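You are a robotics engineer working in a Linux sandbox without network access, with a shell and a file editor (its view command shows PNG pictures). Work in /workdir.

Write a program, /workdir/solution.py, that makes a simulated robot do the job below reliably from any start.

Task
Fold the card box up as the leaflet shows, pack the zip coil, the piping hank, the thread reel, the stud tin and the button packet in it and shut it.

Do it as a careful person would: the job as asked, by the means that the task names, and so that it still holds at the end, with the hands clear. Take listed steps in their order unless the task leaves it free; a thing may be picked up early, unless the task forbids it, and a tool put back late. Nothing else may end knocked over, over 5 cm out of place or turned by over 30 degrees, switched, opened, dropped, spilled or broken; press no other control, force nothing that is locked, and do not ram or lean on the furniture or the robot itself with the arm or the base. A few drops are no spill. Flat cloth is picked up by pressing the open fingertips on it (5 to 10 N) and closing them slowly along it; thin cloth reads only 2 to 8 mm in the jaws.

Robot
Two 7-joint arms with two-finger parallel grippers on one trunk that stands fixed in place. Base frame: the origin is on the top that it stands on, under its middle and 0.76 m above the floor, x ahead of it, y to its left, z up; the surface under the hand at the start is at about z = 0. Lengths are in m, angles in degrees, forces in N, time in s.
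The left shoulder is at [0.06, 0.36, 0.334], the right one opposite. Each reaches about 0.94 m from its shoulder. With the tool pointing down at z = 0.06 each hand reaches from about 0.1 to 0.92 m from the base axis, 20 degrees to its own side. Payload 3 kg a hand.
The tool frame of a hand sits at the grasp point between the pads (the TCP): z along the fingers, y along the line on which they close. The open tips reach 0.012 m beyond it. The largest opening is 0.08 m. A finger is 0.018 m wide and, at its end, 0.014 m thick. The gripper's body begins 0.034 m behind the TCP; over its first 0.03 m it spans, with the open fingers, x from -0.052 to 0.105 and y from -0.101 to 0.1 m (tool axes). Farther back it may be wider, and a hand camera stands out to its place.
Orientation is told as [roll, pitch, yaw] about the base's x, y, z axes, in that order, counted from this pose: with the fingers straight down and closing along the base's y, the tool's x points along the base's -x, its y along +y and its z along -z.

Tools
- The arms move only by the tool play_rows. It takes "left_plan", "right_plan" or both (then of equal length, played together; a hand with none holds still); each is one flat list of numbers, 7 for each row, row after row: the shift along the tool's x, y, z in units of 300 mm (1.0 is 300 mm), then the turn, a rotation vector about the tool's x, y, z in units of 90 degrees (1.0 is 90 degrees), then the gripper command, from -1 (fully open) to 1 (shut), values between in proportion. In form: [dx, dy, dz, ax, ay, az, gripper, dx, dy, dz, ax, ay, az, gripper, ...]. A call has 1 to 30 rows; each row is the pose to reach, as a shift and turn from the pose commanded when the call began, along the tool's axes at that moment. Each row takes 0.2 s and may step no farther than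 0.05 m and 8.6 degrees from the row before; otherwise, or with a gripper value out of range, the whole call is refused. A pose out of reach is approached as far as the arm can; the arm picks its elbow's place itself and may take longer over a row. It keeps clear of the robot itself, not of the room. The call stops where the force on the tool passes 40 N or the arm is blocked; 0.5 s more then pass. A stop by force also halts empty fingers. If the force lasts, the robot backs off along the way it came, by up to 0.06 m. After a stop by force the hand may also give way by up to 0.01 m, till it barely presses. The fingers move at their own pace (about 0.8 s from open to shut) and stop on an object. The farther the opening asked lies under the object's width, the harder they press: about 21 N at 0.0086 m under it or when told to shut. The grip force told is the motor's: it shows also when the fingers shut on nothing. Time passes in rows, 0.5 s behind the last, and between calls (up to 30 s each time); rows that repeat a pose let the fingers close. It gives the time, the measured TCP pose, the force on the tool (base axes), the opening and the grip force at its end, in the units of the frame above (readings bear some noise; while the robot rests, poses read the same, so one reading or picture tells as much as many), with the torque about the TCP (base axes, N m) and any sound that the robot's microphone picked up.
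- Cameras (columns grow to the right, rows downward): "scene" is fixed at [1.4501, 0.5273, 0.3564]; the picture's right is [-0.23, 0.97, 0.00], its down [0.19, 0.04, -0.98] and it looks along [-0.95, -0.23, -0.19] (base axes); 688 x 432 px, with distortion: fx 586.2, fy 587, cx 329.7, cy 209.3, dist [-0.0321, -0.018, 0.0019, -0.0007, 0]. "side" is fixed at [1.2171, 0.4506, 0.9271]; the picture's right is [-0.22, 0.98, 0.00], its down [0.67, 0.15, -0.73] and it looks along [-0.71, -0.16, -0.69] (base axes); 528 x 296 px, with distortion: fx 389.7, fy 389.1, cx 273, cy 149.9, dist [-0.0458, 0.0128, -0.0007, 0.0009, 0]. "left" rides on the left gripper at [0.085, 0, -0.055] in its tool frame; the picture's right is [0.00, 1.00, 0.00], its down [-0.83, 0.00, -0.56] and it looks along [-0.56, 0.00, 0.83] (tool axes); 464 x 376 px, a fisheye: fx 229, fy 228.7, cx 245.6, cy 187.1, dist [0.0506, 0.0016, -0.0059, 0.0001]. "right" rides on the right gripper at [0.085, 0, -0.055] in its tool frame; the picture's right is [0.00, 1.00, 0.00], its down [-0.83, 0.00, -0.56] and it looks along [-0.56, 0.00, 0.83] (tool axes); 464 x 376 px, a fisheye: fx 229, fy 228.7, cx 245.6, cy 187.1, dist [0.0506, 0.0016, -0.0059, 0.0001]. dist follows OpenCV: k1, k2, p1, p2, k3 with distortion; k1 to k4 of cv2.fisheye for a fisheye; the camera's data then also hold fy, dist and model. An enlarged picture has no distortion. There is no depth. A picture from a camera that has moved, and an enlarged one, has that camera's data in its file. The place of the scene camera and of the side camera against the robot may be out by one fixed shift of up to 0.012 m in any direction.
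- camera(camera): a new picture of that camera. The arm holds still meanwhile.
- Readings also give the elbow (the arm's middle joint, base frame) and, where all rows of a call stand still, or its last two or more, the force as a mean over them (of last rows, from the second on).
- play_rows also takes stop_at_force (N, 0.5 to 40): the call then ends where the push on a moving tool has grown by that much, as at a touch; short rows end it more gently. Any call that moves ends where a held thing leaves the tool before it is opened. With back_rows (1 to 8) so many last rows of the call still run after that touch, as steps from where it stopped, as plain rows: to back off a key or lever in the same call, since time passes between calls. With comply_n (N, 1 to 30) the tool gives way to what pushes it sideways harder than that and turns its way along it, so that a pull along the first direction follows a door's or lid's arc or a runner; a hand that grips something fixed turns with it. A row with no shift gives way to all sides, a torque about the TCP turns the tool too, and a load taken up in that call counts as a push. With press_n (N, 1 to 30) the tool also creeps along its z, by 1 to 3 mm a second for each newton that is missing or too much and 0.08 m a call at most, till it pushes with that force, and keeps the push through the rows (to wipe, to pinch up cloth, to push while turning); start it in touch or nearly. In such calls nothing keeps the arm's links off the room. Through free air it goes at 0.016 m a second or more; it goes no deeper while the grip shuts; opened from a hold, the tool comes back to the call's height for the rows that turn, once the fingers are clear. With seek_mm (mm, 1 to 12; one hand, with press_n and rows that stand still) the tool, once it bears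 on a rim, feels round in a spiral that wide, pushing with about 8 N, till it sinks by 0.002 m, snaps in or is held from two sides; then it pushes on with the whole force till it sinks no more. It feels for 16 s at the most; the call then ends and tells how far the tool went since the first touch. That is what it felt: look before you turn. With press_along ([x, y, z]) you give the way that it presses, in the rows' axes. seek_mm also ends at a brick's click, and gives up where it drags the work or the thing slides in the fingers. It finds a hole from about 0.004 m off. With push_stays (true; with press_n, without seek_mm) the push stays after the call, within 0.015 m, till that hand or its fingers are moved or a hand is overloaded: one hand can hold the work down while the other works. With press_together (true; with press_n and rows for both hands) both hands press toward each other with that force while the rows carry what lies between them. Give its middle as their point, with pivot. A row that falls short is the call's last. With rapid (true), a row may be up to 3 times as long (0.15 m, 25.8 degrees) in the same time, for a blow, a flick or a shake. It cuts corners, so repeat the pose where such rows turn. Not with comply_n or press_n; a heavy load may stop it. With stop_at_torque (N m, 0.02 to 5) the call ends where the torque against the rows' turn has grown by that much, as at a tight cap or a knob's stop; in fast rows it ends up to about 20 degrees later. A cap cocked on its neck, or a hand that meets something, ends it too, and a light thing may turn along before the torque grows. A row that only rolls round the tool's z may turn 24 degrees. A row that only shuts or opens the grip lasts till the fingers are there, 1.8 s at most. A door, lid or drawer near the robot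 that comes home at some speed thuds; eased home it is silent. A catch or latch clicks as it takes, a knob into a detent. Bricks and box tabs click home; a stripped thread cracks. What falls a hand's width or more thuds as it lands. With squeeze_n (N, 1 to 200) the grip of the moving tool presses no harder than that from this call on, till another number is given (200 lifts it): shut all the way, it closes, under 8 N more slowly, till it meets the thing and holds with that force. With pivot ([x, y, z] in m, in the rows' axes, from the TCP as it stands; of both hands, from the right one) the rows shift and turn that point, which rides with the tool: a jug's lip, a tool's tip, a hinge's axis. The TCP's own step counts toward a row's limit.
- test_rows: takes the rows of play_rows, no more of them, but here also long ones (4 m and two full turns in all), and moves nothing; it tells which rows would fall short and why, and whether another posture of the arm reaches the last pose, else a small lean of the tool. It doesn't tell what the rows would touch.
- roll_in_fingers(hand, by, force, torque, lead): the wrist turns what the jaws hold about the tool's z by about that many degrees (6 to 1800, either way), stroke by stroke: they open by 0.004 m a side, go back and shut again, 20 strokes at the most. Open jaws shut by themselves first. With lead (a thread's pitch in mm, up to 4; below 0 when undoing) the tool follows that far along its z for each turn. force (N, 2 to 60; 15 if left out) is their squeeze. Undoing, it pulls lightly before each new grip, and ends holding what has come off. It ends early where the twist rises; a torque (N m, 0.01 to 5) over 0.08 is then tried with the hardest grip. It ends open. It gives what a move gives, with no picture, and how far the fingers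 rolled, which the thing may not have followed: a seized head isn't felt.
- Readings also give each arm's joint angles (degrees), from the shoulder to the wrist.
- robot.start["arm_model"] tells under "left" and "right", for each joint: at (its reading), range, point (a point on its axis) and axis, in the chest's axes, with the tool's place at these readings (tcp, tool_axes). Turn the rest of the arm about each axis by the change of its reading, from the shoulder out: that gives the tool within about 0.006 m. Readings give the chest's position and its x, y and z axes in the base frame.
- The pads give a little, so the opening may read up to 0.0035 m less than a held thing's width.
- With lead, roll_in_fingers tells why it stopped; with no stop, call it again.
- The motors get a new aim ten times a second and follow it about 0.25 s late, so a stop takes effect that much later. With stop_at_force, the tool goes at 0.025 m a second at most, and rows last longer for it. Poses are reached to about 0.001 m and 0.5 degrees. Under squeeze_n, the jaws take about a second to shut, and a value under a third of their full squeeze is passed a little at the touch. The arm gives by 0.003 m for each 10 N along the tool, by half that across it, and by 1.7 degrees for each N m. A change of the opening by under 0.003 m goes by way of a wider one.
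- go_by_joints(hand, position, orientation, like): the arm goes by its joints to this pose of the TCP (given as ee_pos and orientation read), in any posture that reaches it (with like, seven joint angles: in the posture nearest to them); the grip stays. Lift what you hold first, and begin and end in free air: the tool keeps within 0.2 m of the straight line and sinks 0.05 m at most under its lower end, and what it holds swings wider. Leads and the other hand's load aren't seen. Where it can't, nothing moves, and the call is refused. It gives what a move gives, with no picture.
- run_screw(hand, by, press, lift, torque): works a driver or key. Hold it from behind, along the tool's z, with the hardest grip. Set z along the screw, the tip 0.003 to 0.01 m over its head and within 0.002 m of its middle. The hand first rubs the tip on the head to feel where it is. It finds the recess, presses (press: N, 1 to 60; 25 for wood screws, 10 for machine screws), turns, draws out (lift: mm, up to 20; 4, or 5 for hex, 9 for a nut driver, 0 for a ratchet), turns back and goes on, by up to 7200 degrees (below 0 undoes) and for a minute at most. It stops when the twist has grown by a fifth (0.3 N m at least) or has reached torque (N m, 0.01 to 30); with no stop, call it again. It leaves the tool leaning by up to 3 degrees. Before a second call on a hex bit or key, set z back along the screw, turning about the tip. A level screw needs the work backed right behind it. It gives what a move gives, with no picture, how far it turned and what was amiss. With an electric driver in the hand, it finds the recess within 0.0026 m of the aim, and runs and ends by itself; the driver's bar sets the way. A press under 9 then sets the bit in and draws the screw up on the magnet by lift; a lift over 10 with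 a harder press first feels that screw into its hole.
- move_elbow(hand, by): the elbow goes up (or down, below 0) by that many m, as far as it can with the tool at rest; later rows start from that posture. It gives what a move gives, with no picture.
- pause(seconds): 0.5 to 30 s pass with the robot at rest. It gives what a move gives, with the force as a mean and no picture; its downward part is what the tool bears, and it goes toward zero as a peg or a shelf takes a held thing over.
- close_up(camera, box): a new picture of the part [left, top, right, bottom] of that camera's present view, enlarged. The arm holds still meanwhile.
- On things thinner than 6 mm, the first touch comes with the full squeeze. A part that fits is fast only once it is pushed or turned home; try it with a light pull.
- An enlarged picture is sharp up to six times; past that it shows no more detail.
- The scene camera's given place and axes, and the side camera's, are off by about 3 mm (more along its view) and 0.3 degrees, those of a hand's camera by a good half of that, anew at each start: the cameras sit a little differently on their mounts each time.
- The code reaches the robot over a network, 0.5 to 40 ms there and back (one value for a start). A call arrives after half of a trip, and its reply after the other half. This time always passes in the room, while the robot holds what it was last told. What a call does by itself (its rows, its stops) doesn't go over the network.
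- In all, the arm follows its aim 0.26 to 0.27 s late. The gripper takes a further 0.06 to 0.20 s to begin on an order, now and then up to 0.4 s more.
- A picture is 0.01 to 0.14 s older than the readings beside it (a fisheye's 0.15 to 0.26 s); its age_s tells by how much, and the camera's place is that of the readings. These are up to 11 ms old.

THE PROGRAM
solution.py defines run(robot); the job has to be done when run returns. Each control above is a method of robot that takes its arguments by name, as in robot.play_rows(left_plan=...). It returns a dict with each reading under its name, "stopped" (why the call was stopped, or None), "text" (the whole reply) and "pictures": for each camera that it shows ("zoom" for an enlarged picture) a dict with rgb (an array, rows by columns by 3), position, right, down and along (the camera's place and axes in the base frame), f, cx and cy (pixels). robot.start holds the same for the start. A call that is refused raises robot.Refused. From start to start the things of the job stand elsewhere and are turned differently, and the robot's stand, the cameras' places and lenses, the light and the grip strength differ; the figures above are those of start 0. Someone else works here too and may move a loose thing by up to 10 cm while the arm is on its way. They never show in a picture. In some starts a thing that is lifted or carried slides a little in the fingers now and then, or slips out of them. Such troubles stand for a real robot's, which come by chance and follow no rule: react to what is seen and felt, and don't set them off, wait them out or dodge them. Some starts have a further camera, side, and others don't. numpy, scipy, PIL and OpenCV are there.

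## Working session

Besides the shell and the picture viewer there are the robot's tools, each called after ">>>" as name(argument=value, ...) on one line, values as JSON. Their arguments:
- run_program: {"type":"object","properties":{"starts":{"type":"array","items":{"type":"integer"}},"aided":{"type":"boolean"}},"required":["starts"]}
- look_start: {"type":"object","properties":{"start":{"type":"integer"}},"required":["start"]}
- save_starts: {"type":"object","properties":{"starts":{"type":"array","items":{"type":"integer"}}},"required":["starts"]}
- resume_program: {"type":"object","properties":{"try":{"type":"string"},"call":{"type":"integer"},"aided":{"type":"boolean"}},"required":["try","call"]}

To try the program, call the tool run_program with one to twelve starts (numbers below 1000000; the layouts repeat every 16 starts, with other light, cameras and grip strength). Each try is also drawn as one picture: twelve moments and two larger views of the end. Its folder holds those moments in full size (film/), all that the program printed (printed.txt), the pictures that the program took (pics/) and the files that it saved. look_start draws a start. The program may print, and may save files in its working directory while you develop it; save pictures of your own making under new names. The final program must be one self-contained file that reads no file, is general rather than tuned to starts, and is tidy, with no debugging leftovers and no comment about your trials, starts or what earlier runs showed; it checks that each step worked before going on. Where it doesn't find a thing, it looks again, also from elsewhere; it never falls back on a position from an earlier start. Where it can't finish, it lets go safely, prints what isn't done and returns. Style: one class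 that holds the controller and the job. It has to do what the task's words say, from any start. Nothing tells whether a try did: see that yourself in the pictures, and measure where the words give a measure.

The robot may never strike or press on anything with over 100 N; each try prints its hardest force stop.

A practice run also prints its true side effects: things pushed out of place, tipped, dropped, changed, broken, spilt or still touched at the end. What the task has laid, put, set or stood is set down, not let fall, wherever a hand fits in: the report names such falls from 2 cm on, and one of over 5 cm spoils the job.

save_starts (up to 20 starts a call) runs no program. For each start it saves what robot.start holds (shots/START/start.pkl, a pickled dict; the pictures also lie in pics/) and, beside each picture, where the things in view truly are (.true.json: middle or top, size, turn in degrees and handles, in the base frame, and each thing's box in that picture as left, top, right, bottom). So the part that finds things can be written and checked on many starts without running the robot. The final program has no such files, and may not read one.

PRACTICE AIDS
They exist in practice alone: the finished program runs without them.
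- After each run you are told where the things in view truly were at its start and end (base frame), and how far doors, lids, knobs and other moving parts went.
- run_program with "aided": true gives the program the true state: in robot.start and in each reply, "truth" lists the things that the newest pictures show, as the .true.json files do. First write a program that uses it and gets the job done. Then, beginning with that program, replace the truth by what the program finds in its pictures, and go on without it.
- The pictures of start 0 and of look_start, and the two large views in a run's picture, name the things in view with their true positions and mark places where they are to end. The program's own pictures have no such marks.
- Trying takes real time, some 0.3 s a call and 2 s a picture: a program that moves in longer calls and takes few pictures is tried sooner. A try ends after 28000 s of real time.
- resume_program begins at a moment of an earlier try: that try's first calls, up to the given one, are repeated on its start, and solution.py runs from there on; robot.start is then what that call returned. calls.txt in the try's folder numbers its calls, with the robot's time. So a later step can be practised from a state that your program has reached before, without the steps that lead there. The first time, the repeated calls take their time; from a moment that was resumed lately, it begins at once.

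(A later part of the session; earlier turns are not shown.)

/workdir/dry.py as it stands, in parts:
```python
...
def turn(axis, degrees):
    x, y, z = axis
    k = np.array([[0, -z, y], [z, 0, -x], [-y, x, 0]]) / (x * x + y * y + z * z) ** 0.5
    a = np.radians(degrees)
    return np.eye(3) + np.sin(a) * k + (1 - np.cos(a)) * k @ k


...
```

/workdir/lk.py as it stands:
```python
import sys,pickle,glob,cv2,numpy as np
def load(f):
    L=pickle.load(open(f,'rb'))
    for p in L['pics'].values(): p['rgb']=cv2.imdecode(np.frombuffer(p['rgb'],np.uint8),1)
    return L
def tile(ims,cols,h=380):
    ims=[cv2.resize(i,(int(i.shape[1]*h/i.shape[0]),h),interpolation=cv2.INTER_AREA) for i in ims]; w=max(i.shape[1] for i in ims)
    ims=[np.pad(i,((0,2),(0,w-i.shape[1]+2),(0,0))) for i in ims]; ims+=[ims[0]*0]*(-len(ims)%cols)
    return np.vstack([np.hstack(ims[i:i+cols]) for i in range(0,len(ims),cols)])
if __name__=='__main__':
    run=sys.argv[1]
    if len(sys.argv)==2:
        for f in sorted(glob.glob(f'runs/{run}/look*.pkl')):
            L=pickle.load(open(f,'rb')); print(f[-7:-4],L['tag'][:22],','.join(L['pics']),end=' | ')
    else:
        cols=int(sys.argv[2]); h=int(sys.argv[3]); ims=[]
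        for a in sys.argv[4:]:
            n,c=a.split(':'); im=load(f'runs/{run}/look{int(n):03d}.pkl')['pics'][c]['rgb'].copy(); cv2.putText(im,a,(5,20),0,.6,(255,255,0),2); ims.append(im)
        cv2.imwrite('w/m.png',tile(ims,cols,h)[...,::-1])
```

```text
truly, at the start (base frame, m): card box middle [0.26, 0.236, 0.002], turned 60.0 degrees; zip coil middle [0.584, 0.345, 0.017], turned -175.0 degrees; card box inside top [0.259, 0.236, 0.003], turned 60.0 degrees; piping hank middle [0.592, 0.256, 0.016], turned -175.0 degrees; thread reel middle [0.512, 0.298, 0.018], turned -175.0 degrees; stud tin middle [0.524, 0.189, 0.015], turned -175.0 degrees; button packet middle [0.601, 0.161, 0.016], turned -175.0 degrees; leaflet middle [0.374, -0.169, 0.133], turned 166.0 degrees; card box inner wall middle [0.411, 0.151, 0.002], turned to -0.0 degrees (shut 90.0, open 0.0); card box wall top middle [0.385, 0.165, 0.002], turned to -0.0 degrees (shut 90.0, open 0.0); notions tray middle [0.557, 0.252, 0.006], turned -174.0 degrees; card box front wall middle [0.359, 0.18, 0.002], turned to -0.0 degrees (shut 90.0, open 0.0); card box left front ear middle [0.295, 0.069, 0.002], turned to -0.0 degrees (shut 90.0, open 0.0); card box right side middle [0.324, 0.347, 0.002], turned to 0.0 degrees (shut 90.0, open 0.0); card box right front ear middle [0.421, 0.291, 0.002], turned to -0.0 degrees (shut 90.0, open 0.0); iron heat dial middle [0.92, -0.035, 0.087], turned to 0.0 degrees (shut 0.0, open 270.0)
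truly, at the end (base frame, m): card box middle [0.324, 0.086, 0.002], turned -89.0 degrees; zip coil middle [0.281, 0.128, 0.016], turned -23.0 degrees; card box inside top [0.326, 0.086, 0.003], turned -89.0 degrees; piping hank middle [0.361, 0.131, 0.015], turned -88.0 degrees; thread reel middle [0.326, 0.074, 0.017], turned 22.0 degrees; stud tin middle [0.286, 0.043, 0.014], turned -39.0 degrees; button packet middle [0.372, 0.045, 0.015], turned -89.0 degrees; card box lid flap middle [0.418, 0.088, 0.218], turned to 46.8 degrees (shut 90.0, open 0.0); card box lid middle [0.44, 0.089, 0.123], turned to 44.8 degrees (shut 90.0, open 0.0); card box right lid wing middle [0.422, -0.007, 0.125], turned to 93.6 degrees (shut 90.0, open 0.0); card box left lid wing middle [0.418, 0.186, 0.125], turned to 86.9 degrees (shut 90.0, open 0.0); card box wall top middle [0.24, 0.085, 0.055], turned to 81.6 degrees (shut 90.0, open 0.0); card box inner wall middle [0.244, 0.085, 0.029], turned to 97.5 degrees (shut 90.0, open 0.0); card box front wall middle [0.237, 0.085, 0.028], turned to 89.5 degrees (shut 90.0, open 0.0); card box right side middle [0.326, -0.015, 0.028], turned to 91.0 degrees (shut 90.0, open 0.0); card box left side middle [0.322, 0.188, 0.028], turned to 89.8 degrees (shut 90.0, open 0.0)
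truly, parts that move: card box inner wall turns from 90 (shut) to 0 (open) degrees: -0 at the start, -1.1 to 110.5 on the way, 97.5 at the end; card box wall top turns from 90 (shut) to 0 (open) degrees: -0 at the start, -0.3 to 97.4 on the way, 81.6 at the end; card box front wall turns from 90 (shut) to 0 (open) degrees: -0 at the start, -2.4 to 90.5 on the way, 89.5 at the end; card box left front ear turns from 90 (shut) to 0 (open) degrees: -0 at the start, -78.4 to 149.2 on the way, 89.6 at the end; card box right side turns from 90 (shut) to 0 (open) degrees: 0 at the start, 0 to 159.1 on the way, 91 at the end; card box right front ear turns from 90 (shut) to 0 (open) degrees: -0 at the start, -62.5 to 149 on the way, 89.6 at the end; iron heat dial turns from 0 (shut) to 270 (open) degrees: 0 at the start, 0 to 0 on the way, 0 at the end; card box left side turns from 90 (shut) to 0 (open) degrees: 0 at the start, 0 to 161.2 on the way, 89.8 at the end
RuntimeError("it didn't manage to shut")

start 42: the program ran to its end; ended at 980 s after 635 calls; force stops 0; side effects: none; picture: runs/073_start42/film.png
truly, at the start (base frame, m): card box middle [0.253, 0.182, 0.002], turned 54.0 degrees; zip coil middle [0.577, 0.309, 0.017], turned -173.0 degrees; card box inside top [0.251, 0.183, 0.003], turned 54.0 degrees; piping hank middle [0.588, 0.22, 0.016], turned -173.0 degrees; thread reel middle [0.507, 0.26, 0.018], turned -173.0 degrees; stud tin middle [0.522, 0.151, 0.015], turned -173.0 degrees; button packet middle [0.6, 0.125, 0.016], turned -173.0 degrees; leaflet middle [0.398, -0.11, 0.133], turned -175.0 degrees; card box inner wall middle [0.392, 0.081, 0.002], turned to -0.0 degrees (shut 90.0, open 0.0); notions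 tray middle [0.552, 0.215, 0.006], turned -173.0 degrees; card box wall top middle [0.369, 0.098, 0.002], turned to -0.0 degrees (shut 90.0, open 0.0); card box front wall middle [0.344, 0.116, 0.002], turned to -0.0 degrees (shut 90.0, open 0.0); card box right side middle [0.328, 0.286, 0.002], turned to 0.0 degrees (shut 90.0, open 0.0); card box right front ear middle [0.419, 0.22, 0.002], turned to -0.0 degrees (shut 90.0, open 0.0); card box right back ear middle [0.236, 0.352, 0.002], turned to 0.0 degrees (shut 90.0, open 0.0); iron heat dial middle [0.92, -0.035, 0.087], turned to 0.0 degrees (shut 0.0, open 270.0)
truly, at the end (base frame, m): card box middle [0.307, 0.115, 0.002], turned -89.0 degrees; zip coil middle [0.264, 0.158, 0.016], turned -52.0 degrees; card box inside top [0.309, 0.115, 0.003], turned -89.0 degrees; piping hank middle [0.345, 0.159, 0.015], turned -89.0 degrees; thread reel middle [0.305, 0.101, 0.017], turned -27.0 degrees; stud tin middle [0.267, 0.071, 0.014], turned -23.0 degrees; button packet middle [0.356, 0.071, 0.015], turned -88.0 degrees; card box lid flap middle [0.386, 0.117, 0.216], turned to 47.1 degrees (shut 90.0, open 0.0); card box lid middle [0.416, 0.117, 0.123], turned to 47.7 degrees (shut 90.0, open 0.0); card box right lid wing middle [0.397, 0.021, 0.124], turned to 92.8 degrees (shut 90.0, open 0.0); card box left lid wing middle [0.393, 0.214, 0.124], turned to 90.3 degrees (shut 90.0, open 0.0); card box wall top middle [0.224, 0.113, 0.055], turned to 81.4 degrees (shut 90.0, open 0.0); card box inner wall middle [0.228, 0.113, 0.029], turned to 97.7 degrees (shut 90.0, open 0.0); card box front wall middle [0.221, 0.113, 0.028], turned to 89.5 degrees (shut 90.0, open 0.0); card box right side middle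 [0.309, 0.014, 0.028], turned to 91.0 degrees (shut 90.0, open 0.0); card box left side middle [0.305, 0.217, 0.028], turned to 89.9 degrees (shut 90.0, open 0.0)
truly, parts that move: card box inner wall turns from 90 (shut) to 0 (open) degrees: -0 at the start, -0.5 to 110.1 on the way, 97.7 at the end; card box wall top turns from 90 (shut) to 0 (open) degrees: -0 at the start, -0.1 to 97.1 on the way, 81.4 at the end; card box front wall turns from 90 (shut) to 0 (open) degrees: -0 at the start, -2.3 to 90.5 on the way, 89.5 at the end; card box right side turns from 90 (shut) to 0 (open) degrees: 0 at the start, 0 to 159.4 on the way, 91 at the end; card box right front ear turns from 90 (shut) to 0 (open) degrees: -0 at the start, -63.6 to 149.4 on the way, 89.6 at the end; card box right back ear turns from 90 (shut) to 0 (open) degrees: 0 at the start, -72.7 to 172 on the way, 94 at the end; iron heat dial turns from 0 (shut) to 270 (open) degrees: 0 at the start, 0 to 0 on the way, 0 at the end; card box left front ear turns from 90 (shut) to 0 (open) degrees: -0 at the start, -78.1 to 149.1 on the way, 89.6 at the end
RuntimeError("it didn't manage to shut")

start 44: the program ran to its end; ended at 972 s after 651 calls; force stops 1, the hardest at 42 N; side effects: none; picture: runs/073_start44/film.png
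truly, at the start (base frame, m): card box middle [0.241, 0.289, 0.002], turned 104.0 degrees; zip coil middle [0.58, 0.237, 0.017], turned -110.0 degrees; card box inside top [0.239, 0.289, 0.003], turned 104.0 degrees; piping hank middle [0.665, 0.207, 0.016], turned -110.0 degrees; thread reel middle [0.592, 0.152, 0.018], turned -110.0 degrees; stud tin middle [0.697, 0.117, 0.015], turned -110.0 degrees; button packet middle [0.755, 0.175, 0.016], turned -110.0 degrees; leaflet middle [0.407, -0.137, 0.133], turned 170.0 degrees; card box inner wall middle [0.408, 0.33, 0.002], turned to -0.0 degrees (shut 90.0, open 0.0); card box right front ear middle [0.319, 0.441, 0.002], turned to -0.0 degrees (shut 90.0, open 0.0); card box wall top middle [0.38, 0.323, 0.002], turned to -0.0 degrees (shut 90.0, open 0.0); card box front wall middle [0.351, 0.316, 0.002], turned to -0.0 degrees (shut 90.0, open 0.0); card box left front ear middle [0.38, 0.192, 0.002], turned to -0.0 degrees (shut 90.0, open 0.0); notions tray middle [0.653, 0.173, 0.006], turned -110.0 degrees; card box left side middle [0.271, 0.165, 0.002], turned to 0.0 degrees (shut 90.0, open 0.0); card box right side middle [0.21, 0.414, 0.002], turned to 0.0 degrees (shut 90.0, open 0.0)
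truly, at the end (base frame, m): card box middle [0.461, 0.362, 0.002], turned -151.0 degrees; zip coil middle [0.478, 0.419, 0.016], turned -63.0 degrees; card box inside top [0.462, 0.361, 0.003], turned -151.0 degrees; piping hank middle [0.516, 0.352, 0.015], turned 29.0 degrees; thread reel middle [0.451, 0.356, 0.017], turned -63.0 degrees; stud tin middle [0.401, 0.378, 0.014], turned -63.0 degrees; button packet middle [0.446, 0.301, 0.015], turned -151.0 degrees; card box lid flap middle [0.502, 0.288, 0.217], turned to 48.2 degrees (shut 90.0, open 0.0); card box right lid wing middle [0.421, 0.235, 0.124], turned to 89.6 degrees (shut 90.0, open 0.0); card box wall top middle [0.421, 0.435, 0.055], turned to 85.1 degrees (shut 90.0, open 0.0); card box lid middle [0.516, 0.264, 0.123], turned to 46.7 degrees (shut 90.0, open 0.0); card box front wall middle [0.419, 0.438, 0.028], turned to 89.5 degrees (shut 90.0, open 0.0); card box right front ear middle [0.358, 0.4, 0.027], turned to 89.6 degrees (shut 90.0, open 0.0); card box inner wall middle [0.423, 0.432, 0.029], turned to 94.1 degrees (shut 90.0, open 0.0); card box left front ear middle [0.484, 0.47, 0.028], turned to 89.6 degrees (shut 90.0, open 0.0); card box left lid wing middle [0.59, 0.33, 0.124], turned to 89.4 degrees (shut 90.0, open 0.0)
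truly, parts that move: card box inner wall turns from 90 (shut) to 0 (open) degrees: -0 at the start, -0.9 to 110.1 on the way, 94.1 at the end; card box right front ear turns from 90 (shut) to 0 (open) degrees: -0 at the start, -34.2 to 150.3 on the way, 89.6 at the end; card box wall top turns from 90 (shut) to 0 (open) degrees: -0 at the start, -0.1 to 97.5 on the way, 85.1 at the end; card box front wall turns from 90 (shut) to 0 (open) degrees: -0 at the start, -3.6 to 90.5 on the way, 89.5 at the end; card box left front ear turns from 90 (shut) to 0 (open) degrees: -0 at the start, -61.9 to 149 on the way, 89.6 at the end; card box left side turns from 90 (shut) to 0 (open) degrees: 0 at the start, 0 to 158.3 on the way, 90.1 at the end; card box right side turns from 90 (shut) to 0 (open) degrees: 0 at the start, 0 to 150 on the way, 91.3 at the end; card box left back ear turns from 90 (shut) to 0 (open) degrees: 0 at the start, -69.3 to 172 on the way, 92.6 at the end
RuntimeError("it didn't manage to shut")

start 45: the program ran to its end; ended at 928 s after 618 calls; force stops 0; side effects: none; picture: runs/073_start45/film.png
truly, at the start (base frame, m): card box middle [0.302, 0.236, 0.002], turned 93.0 degrees; zip coil middle [0.623, 0.38, 0.017], turned -142.0 degrees; card box inside top [0.3, 0.236, 0.003], turned 93.0 degrees; piping hank middle [0.678, 0.309, 0.016], turned -142.0 degrees; thread reel middle [0.588, 0.302, 0.018], turned -142.0 degrees; stud tin middle [0.657, 0.217, 0.015], turned -142.0 degrees; button packet middle [0.737, 0.234, 0.016], turned -142.0 degrees; leaflet middle [0.381, -0.038, 0.133], turned -167.0 degrees; card box left front ear middle [0.421, 0.114, 0.002], turned to -0.0 degrees (shut 90.0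, open 0.0); card box inner wall middle [0.474, 0.245, 0.002], turned to -0.0 degrees (shut 90.0, open 0.0); card box right front ear middle [0.408, 0.37, 0.002], turned to -0.0 degrees (shut 90.0, open 0.0); card box wall top middle [0.445, 0.244, 0.002], turned to -0.0 degrees (shut 90.0, open 0.0); card box front wall middle [0.415, 0.242, 0.002], turned to -0.0 degrees (shut 90.0, open 0.0); card box right side middle [0.295, 0.364, 0.002], turned to 0.0 degrees (shut 90.0, open 0.0); notions tray middle [0.65, 0.287, 0.006], turned -142.0 degrees; card box left side middle [0.309, 0.108, 0.002], turned to 0.0 degrees (shut 90.0, open 0.0)
truly, at the end (base frame, m): card box middle [0.379, 0.417, 0.002], turned -168.0 degrees; zip coil middle [0.413, 0.466, 0.016], turned -130.0 degrees; card box inside top [0.38, 0.416, 0.003], turned -168.0 degrees; piping hank middle [0.429, 0.39, 0.015], turned -168.0 degrees; thread reel middle [0.368, 0.415, 0.017], turned -85.0 degrees; stud tin middle [0.328, 0.445, 0.014], turned -69.0 degrees; button packet middle [0.347, 0.363, 0.015], turned -168.0 degrees; card box wall top middle [0.362, 0.499, 0.055], turned to 85.9 degrees (shut 90.0, open 0.0); card box inner wall middle [0.363, 0.495, 0.029], turned to 93.3 degrees (shut 90.0, open 0.0); card box front wall middle [0.361, 0.502, 0.028], turned to 89.5 degrees (shut 90.0, open 0.0); card box right side middle [0.28, 0.396, 0.028], turned to 91.0 degrees (shut 90.0, open 0.0); card box left side middle [0.479, 0.438, 0.028], turned to 90.1 degrees (shut 90.0, open 0.0); card box left back ear middle [0.467, 0.353, 0.028], turned to 94.3 degrees (shut 90.0, open 0.0); card box right back ear middle [0.326, 0.324, 0.028], turned to 95.4 degrees (shut 90.0, open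 0.0); card box left front ear middle [0.433, 0.514, 0.028], turned to 89.6 degrees (shut 90.0, open 0.0); card box right front ear middle [0.292, 0.484, 0.028], turned to 89.6 degrees (shut 90.0, open 0.0)
truly, parts that move: card box left front ear turns from 90 (shut) to 0 (open) degrees: -0 at the start, -74.4 to 149.1 on the way, 89.6 at the end; card box inner wall turns from 90 (shut) to 0 (open) degrees: -0 at the start, -0.3 to 110.4 on the way, 93.3 at the end; card box right front ear turns from 90 (shut) to 0 (open) degrees: -0 at the start, -62.4 to 149.1 on the way, 89.6 at the end; card box wall top turns from 90 (shut) to 0 (open) degrees: -0 at the start, -0.2 to 98.2 on the way, 85.9 at the end; card box front wall turns from 90 (shut) to 0 (open) degrees: -0 at the start, -2 to 91.4 on the way, 89.5 at the end; card box right side turns from 90 (shut) to 0 (open) degrees: 0 at the start, 0 to 159 on the way, 91 at the end; card box left side turns from 90 (shut) to 0 (open) degrees: 0 at the start, 0 to 161 on the way, 90.1 at the end; card box left back ear turns from 90 (shut) to 0 (open) degrees: 0 at the start, -74.1 to 172 on the way, 94.3 at the end
RuntimeError('no place was found at which both hands reach the box')

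start 46: the program ran to its end; ended at 195 s after 149 calls; force stops 0; side effects: none; picture: runs/073_start46/film.png
truly, at the start (base frame, m): card box middle [0.271, 0.178, 0.002], turned 73.0 degrees; zip coil middle [0.681, 0.176, 0.017], turned 39.0 degrees; card box inside top [0.269, 0.179, 0.003], turned 73.0 degrees; piping hank middle [0.625, 0.246, 0.016], turned 39.0 degrees; thread reel middle [0.715, 0.254, 0.018], turned 39.0 degrees; stud tin middle [0.645, 0.339, 0.015], turned 39.0 degrees; button packet middle [0.565, 0.32, 0.016], turned 39.0 degrees; leaflet middle [0.328, -0.099, 0.133], turned -174.0 degrees; card box inner wall middle [0.436, 0.128, 0.002], turned to -0.0 degrees (shut 90.0, open 0.0); card box wall top middle [0.408, 0.137, 0.002], turned to -0.0 degrees (shut 90.0, open 0.0); card box left front ear middle [0.342, 0.023, 0.002], turned to -0.0 degrees (shut 90.0, open 0.0); card box front wall middle [0.379, 0.145, 0.002], turned to -0.0 degrees (shut 90.0, open 0.0); card box right front ear middle [0.415, 0.268, 0.002], turned to -0.0 degrees (shut 90.0, open 0.0); card box right side middle [0.308, 0.301, 0.002], turned to 0.0 degrees (shut 90.0, open 0.0); notions tray middle [0.653, 0.268, 0.006], turned 39.0 degrees; card box left side middle [0.234, 0.055, 0.002], turned to 0.0 degrees (shut 90.0, open 0.0)
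truly, at the end (base frame, m): card box middle [0.332, 0.235, 0.002], turned 47.0 degrees; zip coil middle [0.681, 0.176, 0.017], turned 39.0 degrees; card box inside top [0.331, 0.236, 0.003], turned 47.0 degrees; piping hank middle [0.625, 0.246, 0.016], turned 39.0 degrees; thread reel middle [0.715, 0.254, 0.018], turned 39.0 degrees; stud tin middle [0.645, 0.339, 0.015], turned 39.0 degrees; button packet middle [0.565, 0.32, 0.016], turned 39.0 degrees; card box back wall middle [0.249, 0.312, 0.002], turned to -0.8 degrees (shut 90.0, open 0.0); card box right front ear middle [0.493, 0.253, 0.025], turned to -38.2 degrees (shut 90.0, open 0.0); card box right back ear middle [0.338, 0.398, 0.026], turned to -38.7 degrees (shut 90.0, open 0.0); card box left back ear middle [0.173, 0.22, 0.029], turned to -38.5 degrees (shut 90.0, open 0.0); card box lid middle [0.17, 0.386, 0.002], turned to 0.6 degrees (shut 90.0, open 0.0); card box right side middle [0.403, 0.312, 0.028], turned to 82.8 degrees (shut 90.0, open 0.0); card box left side middle [0.263, 0.161, 0.028], turned to 90.6 degrees (shut 90.0, open 0.0); card box front wall middle [0.415, 0.158, 0.002], turned to 0.4 degrees (shut 90.0, open 0.0); card box right lid wing middle [0.247, 0.474, 0.002], turned to 0.3 degrees (shut 90.0, open 0.0)
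truly, parts that move: card box inner wall turns from 90 (shut) to 0 (open) degrees: -0 at the start, -0 to -0 on the way, -0 at the end; card box wall top turns from 90 (shut) to 0 (open) degrees: -0 at the start, -0 to -0 on the way, -0 at the end; card box left front ear turns from 90 (shut) to 0 (open) degrees: -0 at the start, -73.4 to 150.7 on the way, 77.2 at the end; card box front wall turns from 90 (shut) to 0 (open) degrees: -0 at the start, -0 to 0.5 on the way, 0.4 at the end; card box right front ear turns from 90 (shut) to 0 (open) degrees: -0 at the start, -77.8 to 0.1 on the way, -38.2 at the end; card box right side turns from 90 (shut) to 0 (open) degrees: 0 at the start, 0 to 161 on the way, 82.8 at the end; card box left side turns from 90 (shut) to 0 (open) degrees: 0 at the start, 0 to 161.1 on the way, 90.6 at the end; card box left back ear turns from 90 (shut) to 0 (open) degrees: 0 at the start, -74.4 to 0 on the way, -38.5 at the end
RuntimeError("it didn't manage to fold the right front ear")

start 47: the program ran to its end; ended at 847 s after 541 calls; force stops 1, the hardest at 40 N; side effects: none; picture: runs/073_start47/film.png
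truly, at the start (base frame, m): card box middle [0.228, 0.276, 0.002], turned 93.0 degrees; zip coil middle [0.564, 0.291, 0.017], turned -143.0 degrees; card box inside top [0.226, 0.276, 0.003], turned 93.0 degrees; piping hank middle [0.617, 0.219, 0.016], turned -143.0 degrees; thread reel middle [0.526, 0.213, 0.018], turned -143.0 degrees; stud tin middle [0.594, 0.126, 0.015], turned -143.0 degrees; button packet middle [0.674, 0.143, 0.016], turned -143.0 degrees; notions tray middle [0.588, 0.197, 0.006], turned -143.0 degrees; card box right front ear middle [0.333, 0.41, 0.002], turned to -0.0 degrees (shut 90.0, open 0.0); iron heat dial middle [0.87, -0.035, 0.087], turned to 0.0 degrees (shut 0.0, open 270.0); card box inner wall middle [0.4, 0.285, 0.002], turned to -0.0 degrees (shut 90.0, open 0.0); card box wall top middle [0.371, 0.284, 0.002], turned to -0.0 degrees (shut 90.0, open 0.0); iron middle [0.87, -0.02, 0.084], turned -90.0 degrees; card box left front ear middle [0.347, 0.154, 0.002], turned to -0.0 degrees (shut 90.0, open 0.0); card box front wall middle [0.341, 0.282, 0.002], turned to -0.0 degrees (shut 90.0, open 0.0); card box right side middle [0.221, 0.404, 0.002], turned to 0.0 degrees (shut 90.0, open 0.0)
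truly, at the end (base frame, m): card box middle [0.434, 0.415, 0.002], turned 132.0 degrees; zip coil middle [0.493, 0.412, 0.016], turned -147.0 degrees; card box inside top [0.433, 0.414, 0.003], turned 132.0 degrees; piping hank middle [0.434, 0.359, 0.015], turned 132.0 degrees; thread reel middle [0.425, 0.423, 0.017], turned -102.0 degrees; stud tin middle [0.435, 0.475, 0.014], turned -102.0 degrees; button packet middle [0.369, 0.414, 0.015], turned 132.0 degrees; card box wall top middle [0.496, 0.471, 0.055], turned to 83.0 degrees (shut 90.0, open 0.0); card box inner wall middle [0.493, 0.469, 0.029], turned to 96.1 degrees (shut 90.0, open 0.0); card box front wall middle [0.499, 0.473, 0.028], turned to 89.5 degrees (shut 90.0, open 0.0); card box right side middle [0.366, 0.491, 0.028], turned to 88.9 degrees (shut 90.0, open 0.0); card box left side middle [0.502, 0.34, 0.028], turned to 90.2 degrees (shut 90.0, open 0.0); card box right back ear middle [0.326, 0.415, 0.029], turned to 96.4 degrees (shut 90.0, open 0.0); card box right front ear middle [0.447, 0.525, 0.029], turned to 89.6 degrees (shut 90.0, open 0.0); card box left back ear middle [0.423, 0.307, 0.028], turned to 95.2 degrees (shut 90.0, open 0.0); card box left front ear middle [0.544, 0.418, 0.028], turned to 89.6 degrees (shut 90.0, open 0.0)
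truly, parts that move: card box right front ear turns from 90 (shut) to 0 (open) degrees: -0 at the start, -32.2 to 147.9 on the way, 89.6 at the end; iron heat dial turns from 0 (shut) to 270 (open) degrees: 0 at the start, 0 to 0 on the way, 0 at the end; card box inner wall turns from 90 (shut) to 0 (open) degrees: -0 at the start, -1.1 to 107.4 on the way, 96.1 at the end; card box wall top turns from 90 (shut) to 0 (open) degrees: -0 at the start, -0.3 to 97.3 on the way, 83 at the end; card box left front ear turns from 90 (shut) to 0 (open) degrees: -0 at the start, -62 to 150.4 on the way, 89.6 at the end; card box front wall turns from 90 (shut) to 0 (open) degrees: -0 at the start, -3.2 to 90.5 on the way, 89.5 at the end; card box right side turns from 90 (shut) to 0 (open) degrees: 0 at the start, 0 to 149.5 on the way, 88.9 at the end; card box left side turns from 90 (shut) to 0 (open) degrees: 0 at the start, 0 to 158.4 on the way, 90.2 at the end
RuntimeError('no place was found at which both hands reach the box')
```

```bash
cd /workdir; for s in 32 33 34 37 40 42 44; do echo == $s; sed -n '/^shut/,/Traceback/p' runs/073_start$s/out.txt | cut -c1-190 | sed 's/FW:90 WT:[0-9]* IW:[0-9]* //; s/[LR]FE:9. //g; s/w 0.0[0-9]* //' | grep -v Traceback; done
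```

```text
== 32
shut
  slide [ 0.346  0.339 84.   ] -> [  0.3     0.145 180.   ] room 0.010 cpu=95
   at [  0.299   0.145 180.   ]
  left works, clear 0.015 [ 0.  0. 90.] hold [ 0.152 -0.035  0.026] [  0.   0. -90.]
   peak F [ 0.1  0.1 -0.3] H [-0.6 -0.4 -0.3] lid:6 tuck:58 LW:90 BW:53 [  0.3     0.146 180.   ]
   peak F [-0.7 -0.5  0.1] H [-0.2 -0.3  0.2] BW:85 lid:9 LW:90 LBE:93 [  0.3     0.146 180.   ]
   peak F [-2.8  0.3  0.5] H [ 2.7 -0.5  0.2] BW:91 lid:46 LS:90 LW:90 LBE:94 [  0.299   0.146 181.   ]
!! right hand out of reach, approached as far as the arm can: row 8 (row 8: the arm would meet the other arm; short by 0.006 m and 0.0 degrees)
!! right hand out of reach, approached as far as the arm can: row 1 (row 1: the arm would meet the other arm; short by 0.003 m and 0.0 degrees)
!! right hand out of reach, approached as far as the arm can: row 2 (row 2: the arm would meet the other arm; short by 0.033 m and 0.0 degrees)
   t=975 cpu=96 BW:81 lid:33 tuck:51 LS:90 LW:90 LBE:94 RS:91 RW:93 RBE:94 [  0.27    0.143 186.   ]
   t=989 cpu=96 BW:61 lid:28 tuck:53 LS:90 LW:90 LBE:94 RS:91 RW:93 RBE:94 [  0.27    0.144 186.   ]
== 33
shut
  slide [ 0.375  0.461 60.   ] -> [  0.3     0.175 180.   ] room 0.012 cpu=103
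   at [  0.298   0.177 180.   ]
  left works, clear 0.012 [ 0.  0. 90.] hold [0.152 0.    0.026] [  0.   0. -90.]
   peak F [ 0.2 -0.2 -0.2] H [0.9 0.7 0.5] lid:6 tuck:57 LW:90 BW:53 [  0.299   0.177 180.   ]
   peak F [-1.3 -0.3  1.2] H [0.1 0.4 0.5] BW:84 lid:9 LBE:94 RBE:94 [  0.298   0.177 180.   ]
   peak F [-2.6  0.4  0.9] H [4.  0.2 0.7] BW:91 lid:45 LBE:94 RBE:95 [  0.297   0.178 180.   ]
   peak F [-1.3 -0.   2.1] H [ 0.5 -0.9  0.2] FW:90 BW:91 lid:62 LS:90 LW:90 LBE:94 RS:91 RW:93 RBE:95 [  0.294   0.178 181.   ]
   peak F [-4.3 -0.5  6.7] H [ 2.2 -0.8 -2. ] BW:91 lid:60 LBE:94 RBE:95 [  0.294   0.178 181.   ]
   peak F [-5.2 -0.8  5.7] H [ 3.  -0.1 -2.8] BW:91 lid:71 LBE:94 RBE:95 [  0.292   0.178 181.   ]
   tuck [5.2 0.8 5.7] [-3.   0.1 -2.8]
   peak F [-1.7 -2.1  8.7] H [0.2 0.6 0. ] BW:91 lid:86 tuck:38 LS:90 LW:90 LBE:94 RS:91 RW:93 RBE:95 [  0.292   0.177 181.   ]
   rest 0.0034391622410296085 
   peak F [-0.4 -0.4  0.7] H [ 0.6 -0.2 -0.4] FW:90 BW:90 lid:74 LS:90 LW:90 LBE:94 RS:91 RW:93 RBE:95 [  0.292   0.177 181.   ]
!! right hand out of reach, approached as far as the arm can: row 4 (row 4: the arm would meet the other arm; short by 0.016 m and 0.0 degrees)
   t=1068 cpu=104 BW:84 lid:63 tuck:48 LS:90 LW:90 LBE:92 RS:91 RW:93 RBE:93 [  0.292   0.177 181.   ]
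   t=1081 cpu=104 BW:50 lid:46 tuck:48 LS:90 LW:90 LBE:92 RS:91 RW:93 RBE:93 [  0.292   0.177 181.   ]
== 34
shut
  slide [ 0.346  0.296 36.   ] -> [  0.33    0.115 180.   ] room 0.011 cpu=84
   at [  0.329   0.115 180.   ]
  left works, clear 0.008 [ 0.  0. 90.] hold [0.152 0.    0.026] [ 0.  0. 90.]
   peak F [-0.4  0.1 -0.2] H [-0.1 -0.5 -0.2] lid:6 tuck:58 RW:94 BW:53 [  0.331   0.115 180.   ]
   peak F [-0.6 -1.7  1.1] H [-0.4  0.   0. ] BW:85 lid:8 LBE:95 RBE:93 [  0.331   0.115 179.   ]
   peak F [-2.1 -0.5  0.4] H [ 1.9 -1.2 -0.1] BW:91 lid:47 LBE:95 RBE:94 [  0.33    0.116 180.   ]
   peak F [-0.4 -0.6  0.8] H [ 0.5 -0.2  0.1] WT:81 BW:91 lid:62 LS:90 LW:90 LBE:95 RS:90 RW:94 RBE:94 [  0.326   0.116 180.   ]
   peak F [-1.5 -0.2  3.3] H [ 1.5  1.9 -0.1] BW:91 lid:61 LBE:95 RBE:94 [  0.326   0.116 180.   ]
   peak F [-5.5 -1.4 10.4] H [ 6.2 -0.8 -2.9] BW:90 lid:70 LBE:95 RBE:94 [  0.326   0.116 180.   ]
   tuck [ 5.5  1.4 10.4] [-6.2  0.8 -2.9]
   peak F [-1.5 -1.5  8.6] H [-0.4  0.6 -1. ] BW:91 lid:86 tuck:37 LS:90 LW:90 LBE:95 RS:90 RW:94 RBE:94 [  0.325   0.116 180.   ]
   rest 0.0035391622410295975 
   peak F [-1.2  1.1  0.8] H [-0.6  0.4 -0.7] FW:90 BW:90 lid:75 LS:90 LW:90 LBE:95 RS:90 RW:94 RBE:94 [  0.326   0.116 180.   ]
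   t=953 cpu=85 BW:84 lid:65 tuck:46 LS:90 LW:90 LBE:92 RS:90 RW:94 RBE:93 [  0.325   0.116 180.   ]
   t=980 cpu=87 BW:50 lid:46 tuck:46 LS:90 LW:90 LBE:92 RS:90 RW:94 RBE:93 [  0.325   0.116 180.   ]
== 37
shut
  slide [0.358 0.145 0.   ] -> [  0.3    0.13 180.  ] room 0.010 cpu=128
   at [  0.3    0.13 180.  ]
  left works, clear 0.009 [ 0.  0. 90.] hold [ 0.152 -0.035  0.026] [  0.   0. -90.]
   peak F [-0.4 -0.2 -0.4] H [0.5 0.3 0. ] lid:7 tuck:59 LW:94 BW:53 [  0.302   0.13  180.   ]
   peak F [-1.6  0.6  1.5] H [1.8 0.1 0.3] BW:85 lid:9 LW:94 LBE:94 [  0.301   0.129 179.   ]
   peak F [-2.4  1.6  2.2] H [4.2 0.6 0.8] BW:91 lid:46 LS:90 LW:94 LBE:94 [  0.299   0.13  180.   ]
   peak F [-0.5  0.1  1.7] H [-0.2 -0.3  0.3] FW:90 WT:83 BW:91 lid:61 LS:90 LW:94 LBE:94 RBE:95 [  0.294   0.13  181.   ]
   peak F [-2.3  0.4  6.3] H [ 3.  -0.3 -2.8] BW:91 lid:58 LS:90 LW:94 LBE:94 [  0.294   0.13  181.   ]
   peak F [-2.6 -0.2  4.8] H [ 4.   0.8 -1.1] BW:91 lid:71 LS:90 LW:94 LBE:94 [  0.294   0.13  181.   ]
   tuck [2.6 0.2 4.8] [-4.  -0.8 -1.1]
   peak F [ 0.1 -2.6 11.9] H [0.2 0.4 0.1] FW:90 WT:83 BW:91 lid:86 tuck:33 LS:90 LW:94 LBE:94 RBE:95 [  0.293   0.13  181.   ]
   rest 0.0026391622410295995 
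   peak F [0.3 0.5 1.1] H [ 0.6  0.6 -0.8] FW:90 WT:83 BW:89 lid:76 LS:90 LW:94 LBE:94 RBE:95 [  0.293   0.13  181.   ]
   t=1051 cpu=130 BW:83 lid:63 tuck:48 LS:90 LW:94 LBE:92 RS:91 RW:89 RBE:93 [  0.293   0.13  181.   ]
   t=1077 cpu=131 BW:50 lid:47 tuck:48 LS:90 LW:94 LBE:92 RS:91 RW:89 RBE:93 [  0.293   0.13  181.   ]
== 40
shut
  slide [0.374 0.146 6.   ] -> [  0.33    0.085 180.   ] room 0.010 cpu=88
   at [  0.329   0.086 180.   ]
  left works, clear 0.008 [  0.   0. -90.] hold [ 0.152 -0.035  0.026] [  0.   0. -90.]
   peak F [-0.1  0.4 -0.2] H [ 0.9 -0.9  0.5] lid:6 tuck:57 LW:87 BW:53 [  0.329   0.086 180.   ]
   peak F [-1.6  0.1  1.4] H [ 1.2  0.5 -0.5] BW:85 lid:8 LW:87 LBE:95 [  0.329   0.086 180.   ]
   peak F [-3.5  0.9  0.6] H [2.9 0.6 1.1] BW:91 lid:46 LS:90 LW:87 LBE:96 [  0.328   0.087 180.   ]
   peak F [-0.6  0.9  1.1] H [-0.1  0.2 -0.6] FW:90 WT:82 BW:91 lid:62 LS:90 LW:88 LBE:96 RBE:96 [  0.325   0.087 181.   ]
   peak F [-3.   0.4  6. ] H [ 3.1 -1.3 -1.5] BW:90 lid:60 LS:90 LW:88 LBE:96 [  0.325   0.087 181.   ]
   peak F [-2.9 -0.2  5.5] H [ 3.   0.7 -1.6] BW:91 lid:71 LS:90 LW:88 LBE:96 [  0.325   0.087 181.   ]
   tuck [2.9 0.2 5.5] [-3.  -0.7 -1.6]
   peak F [0.4 0.7 8.4] H [-0.5 -0.8  0.5] FW:90 BW:91 lid:86 tuck:38 LS:90 LW:88 LBE:96 RBE:96 [  0.324   0.086 181.   ]
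   rest 0.0033391622410296057 
   peak F [-0.8 -1.   0.9] H [-0.  -1.2 -0.2] FW:90 WT:82 BW:90 lid:75 LS:90 LW:88 LBE:96 RBE:96 [  0.324   0.086 181.   ]
   t=942 cpu=90 BW:84 lid:63 tuck:47 LS:90 LW:88 LBE:93 RS:91 RW:94 RBE:95 [  0.324   0.086 181.   ]
   t=964 cpu=91 BW:49 lid:45 tuck:47 LS:90 LW:87 LBE:93 RS:91 RW:94 RBE:95 [  0.324   0.086 181.   ]
== 42
shut
  slide [ 0.346  0.339 90.   ] -> [  0.315   0.115 180.   ] room 0.009 cpu=81
   at [  0.312   0.115 180.   ]
  left works, clear 0.012 [  0.   0. -90.] hold [ 0.152 -0.035  0.026] [  0.   0. -90.]
   peak F [-0.7 -0.1 -0.1] H [0.3 0.1 0.2] lid:6 tuck:58 LW:90 BW:55 [  0.313   0.115 180.   ]
   peak F [-1.9 -1.3  0.7] H [ 0.4  0.3 -0.7] BW:85 lid:8 LW:90 LBE:94 [  0.313   0.115 180.   ]
   peak F [-3.3 -0.1  0.8] H [3.2 1.  0.3] BW:91 lid:46 LS:90 LW:90 LBE:96 [  0.311   0.116 180.   ]
   peak F [-1.2 -0.5  1.5] H [-1.  -0.2 -0.5] FW:90 WT:81 BW:91 lid:62 LS:90 LW:90 LBE:96 RBE:96 [  0.308   0.115 181.   ]
   peak F [-3.3 -0.2  6.5] H [ 2.6  0.  -2.8] BW:91 lid:59 LS:90 LW:90 LBE:95 [  0.308   0.115 181.   ]
   peak F [-2.5 -0.9  5.3] H [ 2.   0.  -1.6] BW:91 lid:71 LS:90 LW:90 LBE:95 [  0.308   0.115 181.   ]
   tuck [2.5 0.9 5.3] [-2.   0.  -1.6]
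   peak F [-0.7 -1.3 10.6] H [ 0.2 -0.7 -0.4] FW:90 BW:91 lid:86 tuck:36 LS:90 LW:90 LBE:95 RBE:96 [  0.307   0.115 181.   ]
   rest 0.0031391622410296 
   peak F [-0.9  0.3  0.9] H [-0.5  0.1  0.2] FW:90 WT:81 BW:90 lid:75 LS:90 LW:90 LBE:95 RBE:96 [  0.307   0.115 181.   ]
   t=957 cpu=82 BW:84 lid:64 tuck:47 LS:90 LW:90 LBE:92 RS:91 RW:93 RBE:94 [  0.307   0.115 181.   ]
   t=980 cpu=86 BW:50 lid:48 tuck:47 LS:90 LW:90 LBE:92 RS:91 RW:93 RBE:94 [  0.307   0.115 181.   ]
== 44
shut
  slide [ 0.408  0.36  84.   ] -> [  0.465   0.355 120.   ] room 0.007 cpu=68
   at [  0.464   0.356 120.   ]
  right works, clear 0.007 [  0.   0. -90.] hold [0.152 0.035 0.026] [  0.   0. -90.]
   peak F [-0.7 -0.5 -0.6] H [ 0.1  0.3 -0.2] lid:13 tuck:55 RW:89 BW:49 [  0.464   0.355 120.   ]
   peak F [-1.6 -0.4  0.3] H [ 2.  -0.8  0. ] BW:80 lid:17 RW:89 RBE:98 [  0.465   0.356 120.   ]
   peak F [-2.3 -1.4  0.1] H [ 2.5 -0.1 -0.8] BW:91 lid:47 RS:91 RW:90 RBE:98 [  0.464   0.356 120.   ]
   peak F [-0.9  0.3  1.4] H [-1.1 -0.4 -0.1] FW:90 WT:85 BW:91 lid:61 LBE:97 RS:91 RW:90 RBE:98 [  0.461   0.361 119.   ]
   peak F [-2.3  0.9  3.1] H [ 1.9 -0.2 -0.8] BW:91 lid:60 RS:91 RW:90 RBE:98 [  0.462   0.361 119.   ]
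   peak F [-7.2  1.6 11.9] H [ 6.8 -0.1 -3. ] BW:91 lid:67 RS:91 RW:90 RBE:98 [  0.463   0.362 119.   ]
   tuck [ 2.2 -7.1 11.9] [-3.3  6.  -3. ]
   peak F [-1.8  2.4  8.3] H [0.4 0.9 0.3] FW:90 BW:91 lid:86 tuck:40 LBE:96 RS:91 RW:90 RBE:98 [  0.461   0.362 119.   ]
   rest 0.0036391622410296004 
   peak F [-0.8 -0.1  0. ] H [ 0.   0.1 -0.9] FW:90 WT:85 BW:89 lid:76 LBE:94 RS:91 RW:90 RBE:98 [  0.461   0.362 119.   ]
   t=960 cpu=69 BW:84 lid:63 tuck:47 LS:90 LW:89 LBE:93 RS:91 RW:90 RBE:95 [  0.461   0.362 119.   ]
   t=972 cpu=70 BW:49 lid:47 tuck:48 LS:90 LW:89 LBE:93 RS:91 RW:90 RBE:95 [  0.461   0.362 119.   ]
```

```bash
cd /workdir && python lk.py 073_start44 | tr '|' '\n' | tail -12 | tr '\n' '|'; python lk.py 073_start34 | tr '|' '\n' | tail -12 | tr '\n' '|'
```

```text
(no output)
```

```bash
cd /workdir && python lk.py 073_start44 2 420 82:zoom 83:zoom 84:zoom 85:zoom && cp w/m.png w/m1.png && python lk.py 073_start34 2 420 85:zoom 86:zoom 87:zoom 88:zoom; python - <<'E'
import lk,numpy as np
from dry import *
for r,ns in (('073_start44',range(81,87)),('073_start34',range(84,90)),('073_start33',range(89,100)),('073_start40',range(84,92))):
  for n in ns:
    try: L=lk.load(f'runs/{r}/look{n:03d}.pkl')
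    except Exception: continue
    T=L['truth']
    if L['tag']!='peak' or 'card box' not in T: continue
    F=turn(Z,T['card box']['yaw']-90).T; c=np.r_[T['card box']['centre'][:2],0]
    loc=lambda p:(F@(np.array(p)-c)*1000).round().tolist()
    print(r[-2:],n,'L',loc(L['readings']['left_ee_pos']),'R',loc(L['readings']['right_ee_pos']),{k[9:]:(T[k].get('now'),loc(T[k]['centre'])) for k in ('card box lid','card box lid flap','card box inner wall') if k in T and 'centre' in T[k]})
E
```

```text
44 81 L [153.0, 35.0, 26.0] R [-71.0, 35.0, 81.0] {'lid': (47.2, [-26.0, -0.0, 109.0]), 'inner wall': (94.1, [79.0, -1.0, 29.0])}
44 82 L [216.0, 38.0, 58.0] R [-68.0, 33.0, 77.0] {'lid': (61.0, [-15.0, 0.0, 93.0])}
44 83 L [168.0, 39.0, 26.0] R [-69.0, 33.0, 78.0] {'lid': (59.9, [-15.0, 0.0, 95.0]), 'inner wall': (94.1, [80.0, 0.0, 29.0])}
44 84 L [169.0, 41.0, 25.0] R [-66.0, 33.0, 78.0] {'lid': (66.7, [-10.0, -0.0, 86.0]), 'inner wall': (94.1, [79.0, 1.0, 29.0])}
44 85 L [215.0, 40.0, 26.0] R [-60.0, 34.0, 66.0] {'lid': (85.7, [-5.0, -1.0, 60.0]), 'lid flap': (40.1, [95.0, -0.0, 52.0])}
44 86 L [215.0, 40.0, 26.0] R [-64.0, 35.0, 80.0] {'lid': (75.9, [-8.0, -0.0, 75.0])}
34 84 L [-71.0, 1.0, 83.0] R [153.0, 1.0, 27.0] {'lid': (47.1, [-25.0, 0.0, 109.0]), 'inner wall': (98.0, [80.0, 1.0, 29.0])}
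34 85 L [-66.0, 1.0, 78.0] R [219.0, 2.0, 58.0] {'lid': (61.5, [-14.0, 0.0, 93.0])}
34 86 L [-66.0, 1.0, 78.0] R [170.0, 1.0, 25.0] {'lid': (61.2, [-14.0, 0.0, 93.0]), 'inner wall': (98.0, [80.0, 1.0, 30.0])}
34 87 L [-62.0, 1.0, 75.0] R [172.0, 1.0, 24.0] {'lid': (69.6, [-9.0, 0.0, 82.0]), 'inner wall': (98.0, [80.0, 1.0, 30.0])}
34 88 L [-59.0, 1.0, 66.0] R [217.0, 2.0, 26.0] {'lid': (86.1, [-5.0, 0.0, 59.0]), 'lid flap': (36.7, [95.0, 1.0, 52.0])}
34 89 L [-58.0, 1.0, 82.0] R [218.0, 2.0, 26.0] {'lid': (74.7, [-7.0, 0.0, 76.0])}
33 90 L [-243.0, -0.0, 76.0] R [154.0, 1.0, 27.0] {'lid': (6.1, [-159.0, 0.0, 115.0]), 'lid flap': (57.4, [-190.0, 0.0, 205.0]), 'inner wall': (99.9, [80.0, -0.0, 30.0])}
33 91 L [-139.0, 0.0, 89.0] R [153.0, 1.0, 27.0] {'lid': (8.6, [-89.0, 0.0, 136.0]), 'inner wall': (99.9, [79.0, -0.0, 30.0])}
33 92 L [-73.0, 1.0, 82.0] R [153.0, 1.0, 27.0] {'lid': (45.4, [-27.0, 0.0, 111.0]), 'inner wall': (99.8, [80.0, 1.0, 30.0])}
33 93 L [-68.0, 1.0, 75.0] R [218.0, -1.0, 56.0] {'lid': (62.2, [-13.0, 0.0, 92.0])}
33 94 L [-69.0, 2.0, 77.0] R [170.0, -1.0, 25.0] {'lid': (59.6, [-15.0, 0.0, 95.0]), 'inner wall': (99.8, [80.0, -0.0, 30.0])}
33 95 L [-65.0, 2.0, 73.0] R [168.0, -1.0, 25.0] {'lid': (71.0, [-9.0, 0.0, 80.0]), 'inner wall': (99.8, [80.0, -0.0, 30.0])}
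33 96 L [-61.0, 1.0, 66.0] R [215.0, -3.0, 25.0] {'lid': (85.9, [-4.0, 0.0, 59.0]), 'lid flap': (38.3, [95.0, -1.0, 52.0])}
33 97 L [-62.0, 0.0, 82.0] R [215.0, -3.0, 25.0] {'lid': (74.0, [-7.0, 0.0, 77.0])}
40 84 L [-65.0, -32.0, 73.0] R [170.0, -36.0, 25.0] {'lid': (70.8, [-8.0, 0.0, 81.0]), 'inner wall': (97.5, [80.0, 1.0, 29.0])}
40 85 L [-60.0, -33.0, 66.0] R [216.0, -39.0, 26.0] {'lid': (85.9, [-4.0, 0.0, 59.0]), 'lid flap': (38.0, [95.0, -1.0, 52.0])}
40 86 L [-62.0, -34.0, 82.0] R [216.0, -39.0, 26.0] {'lid': (75.2, [-8.0, -1.0, 76.0])}
```

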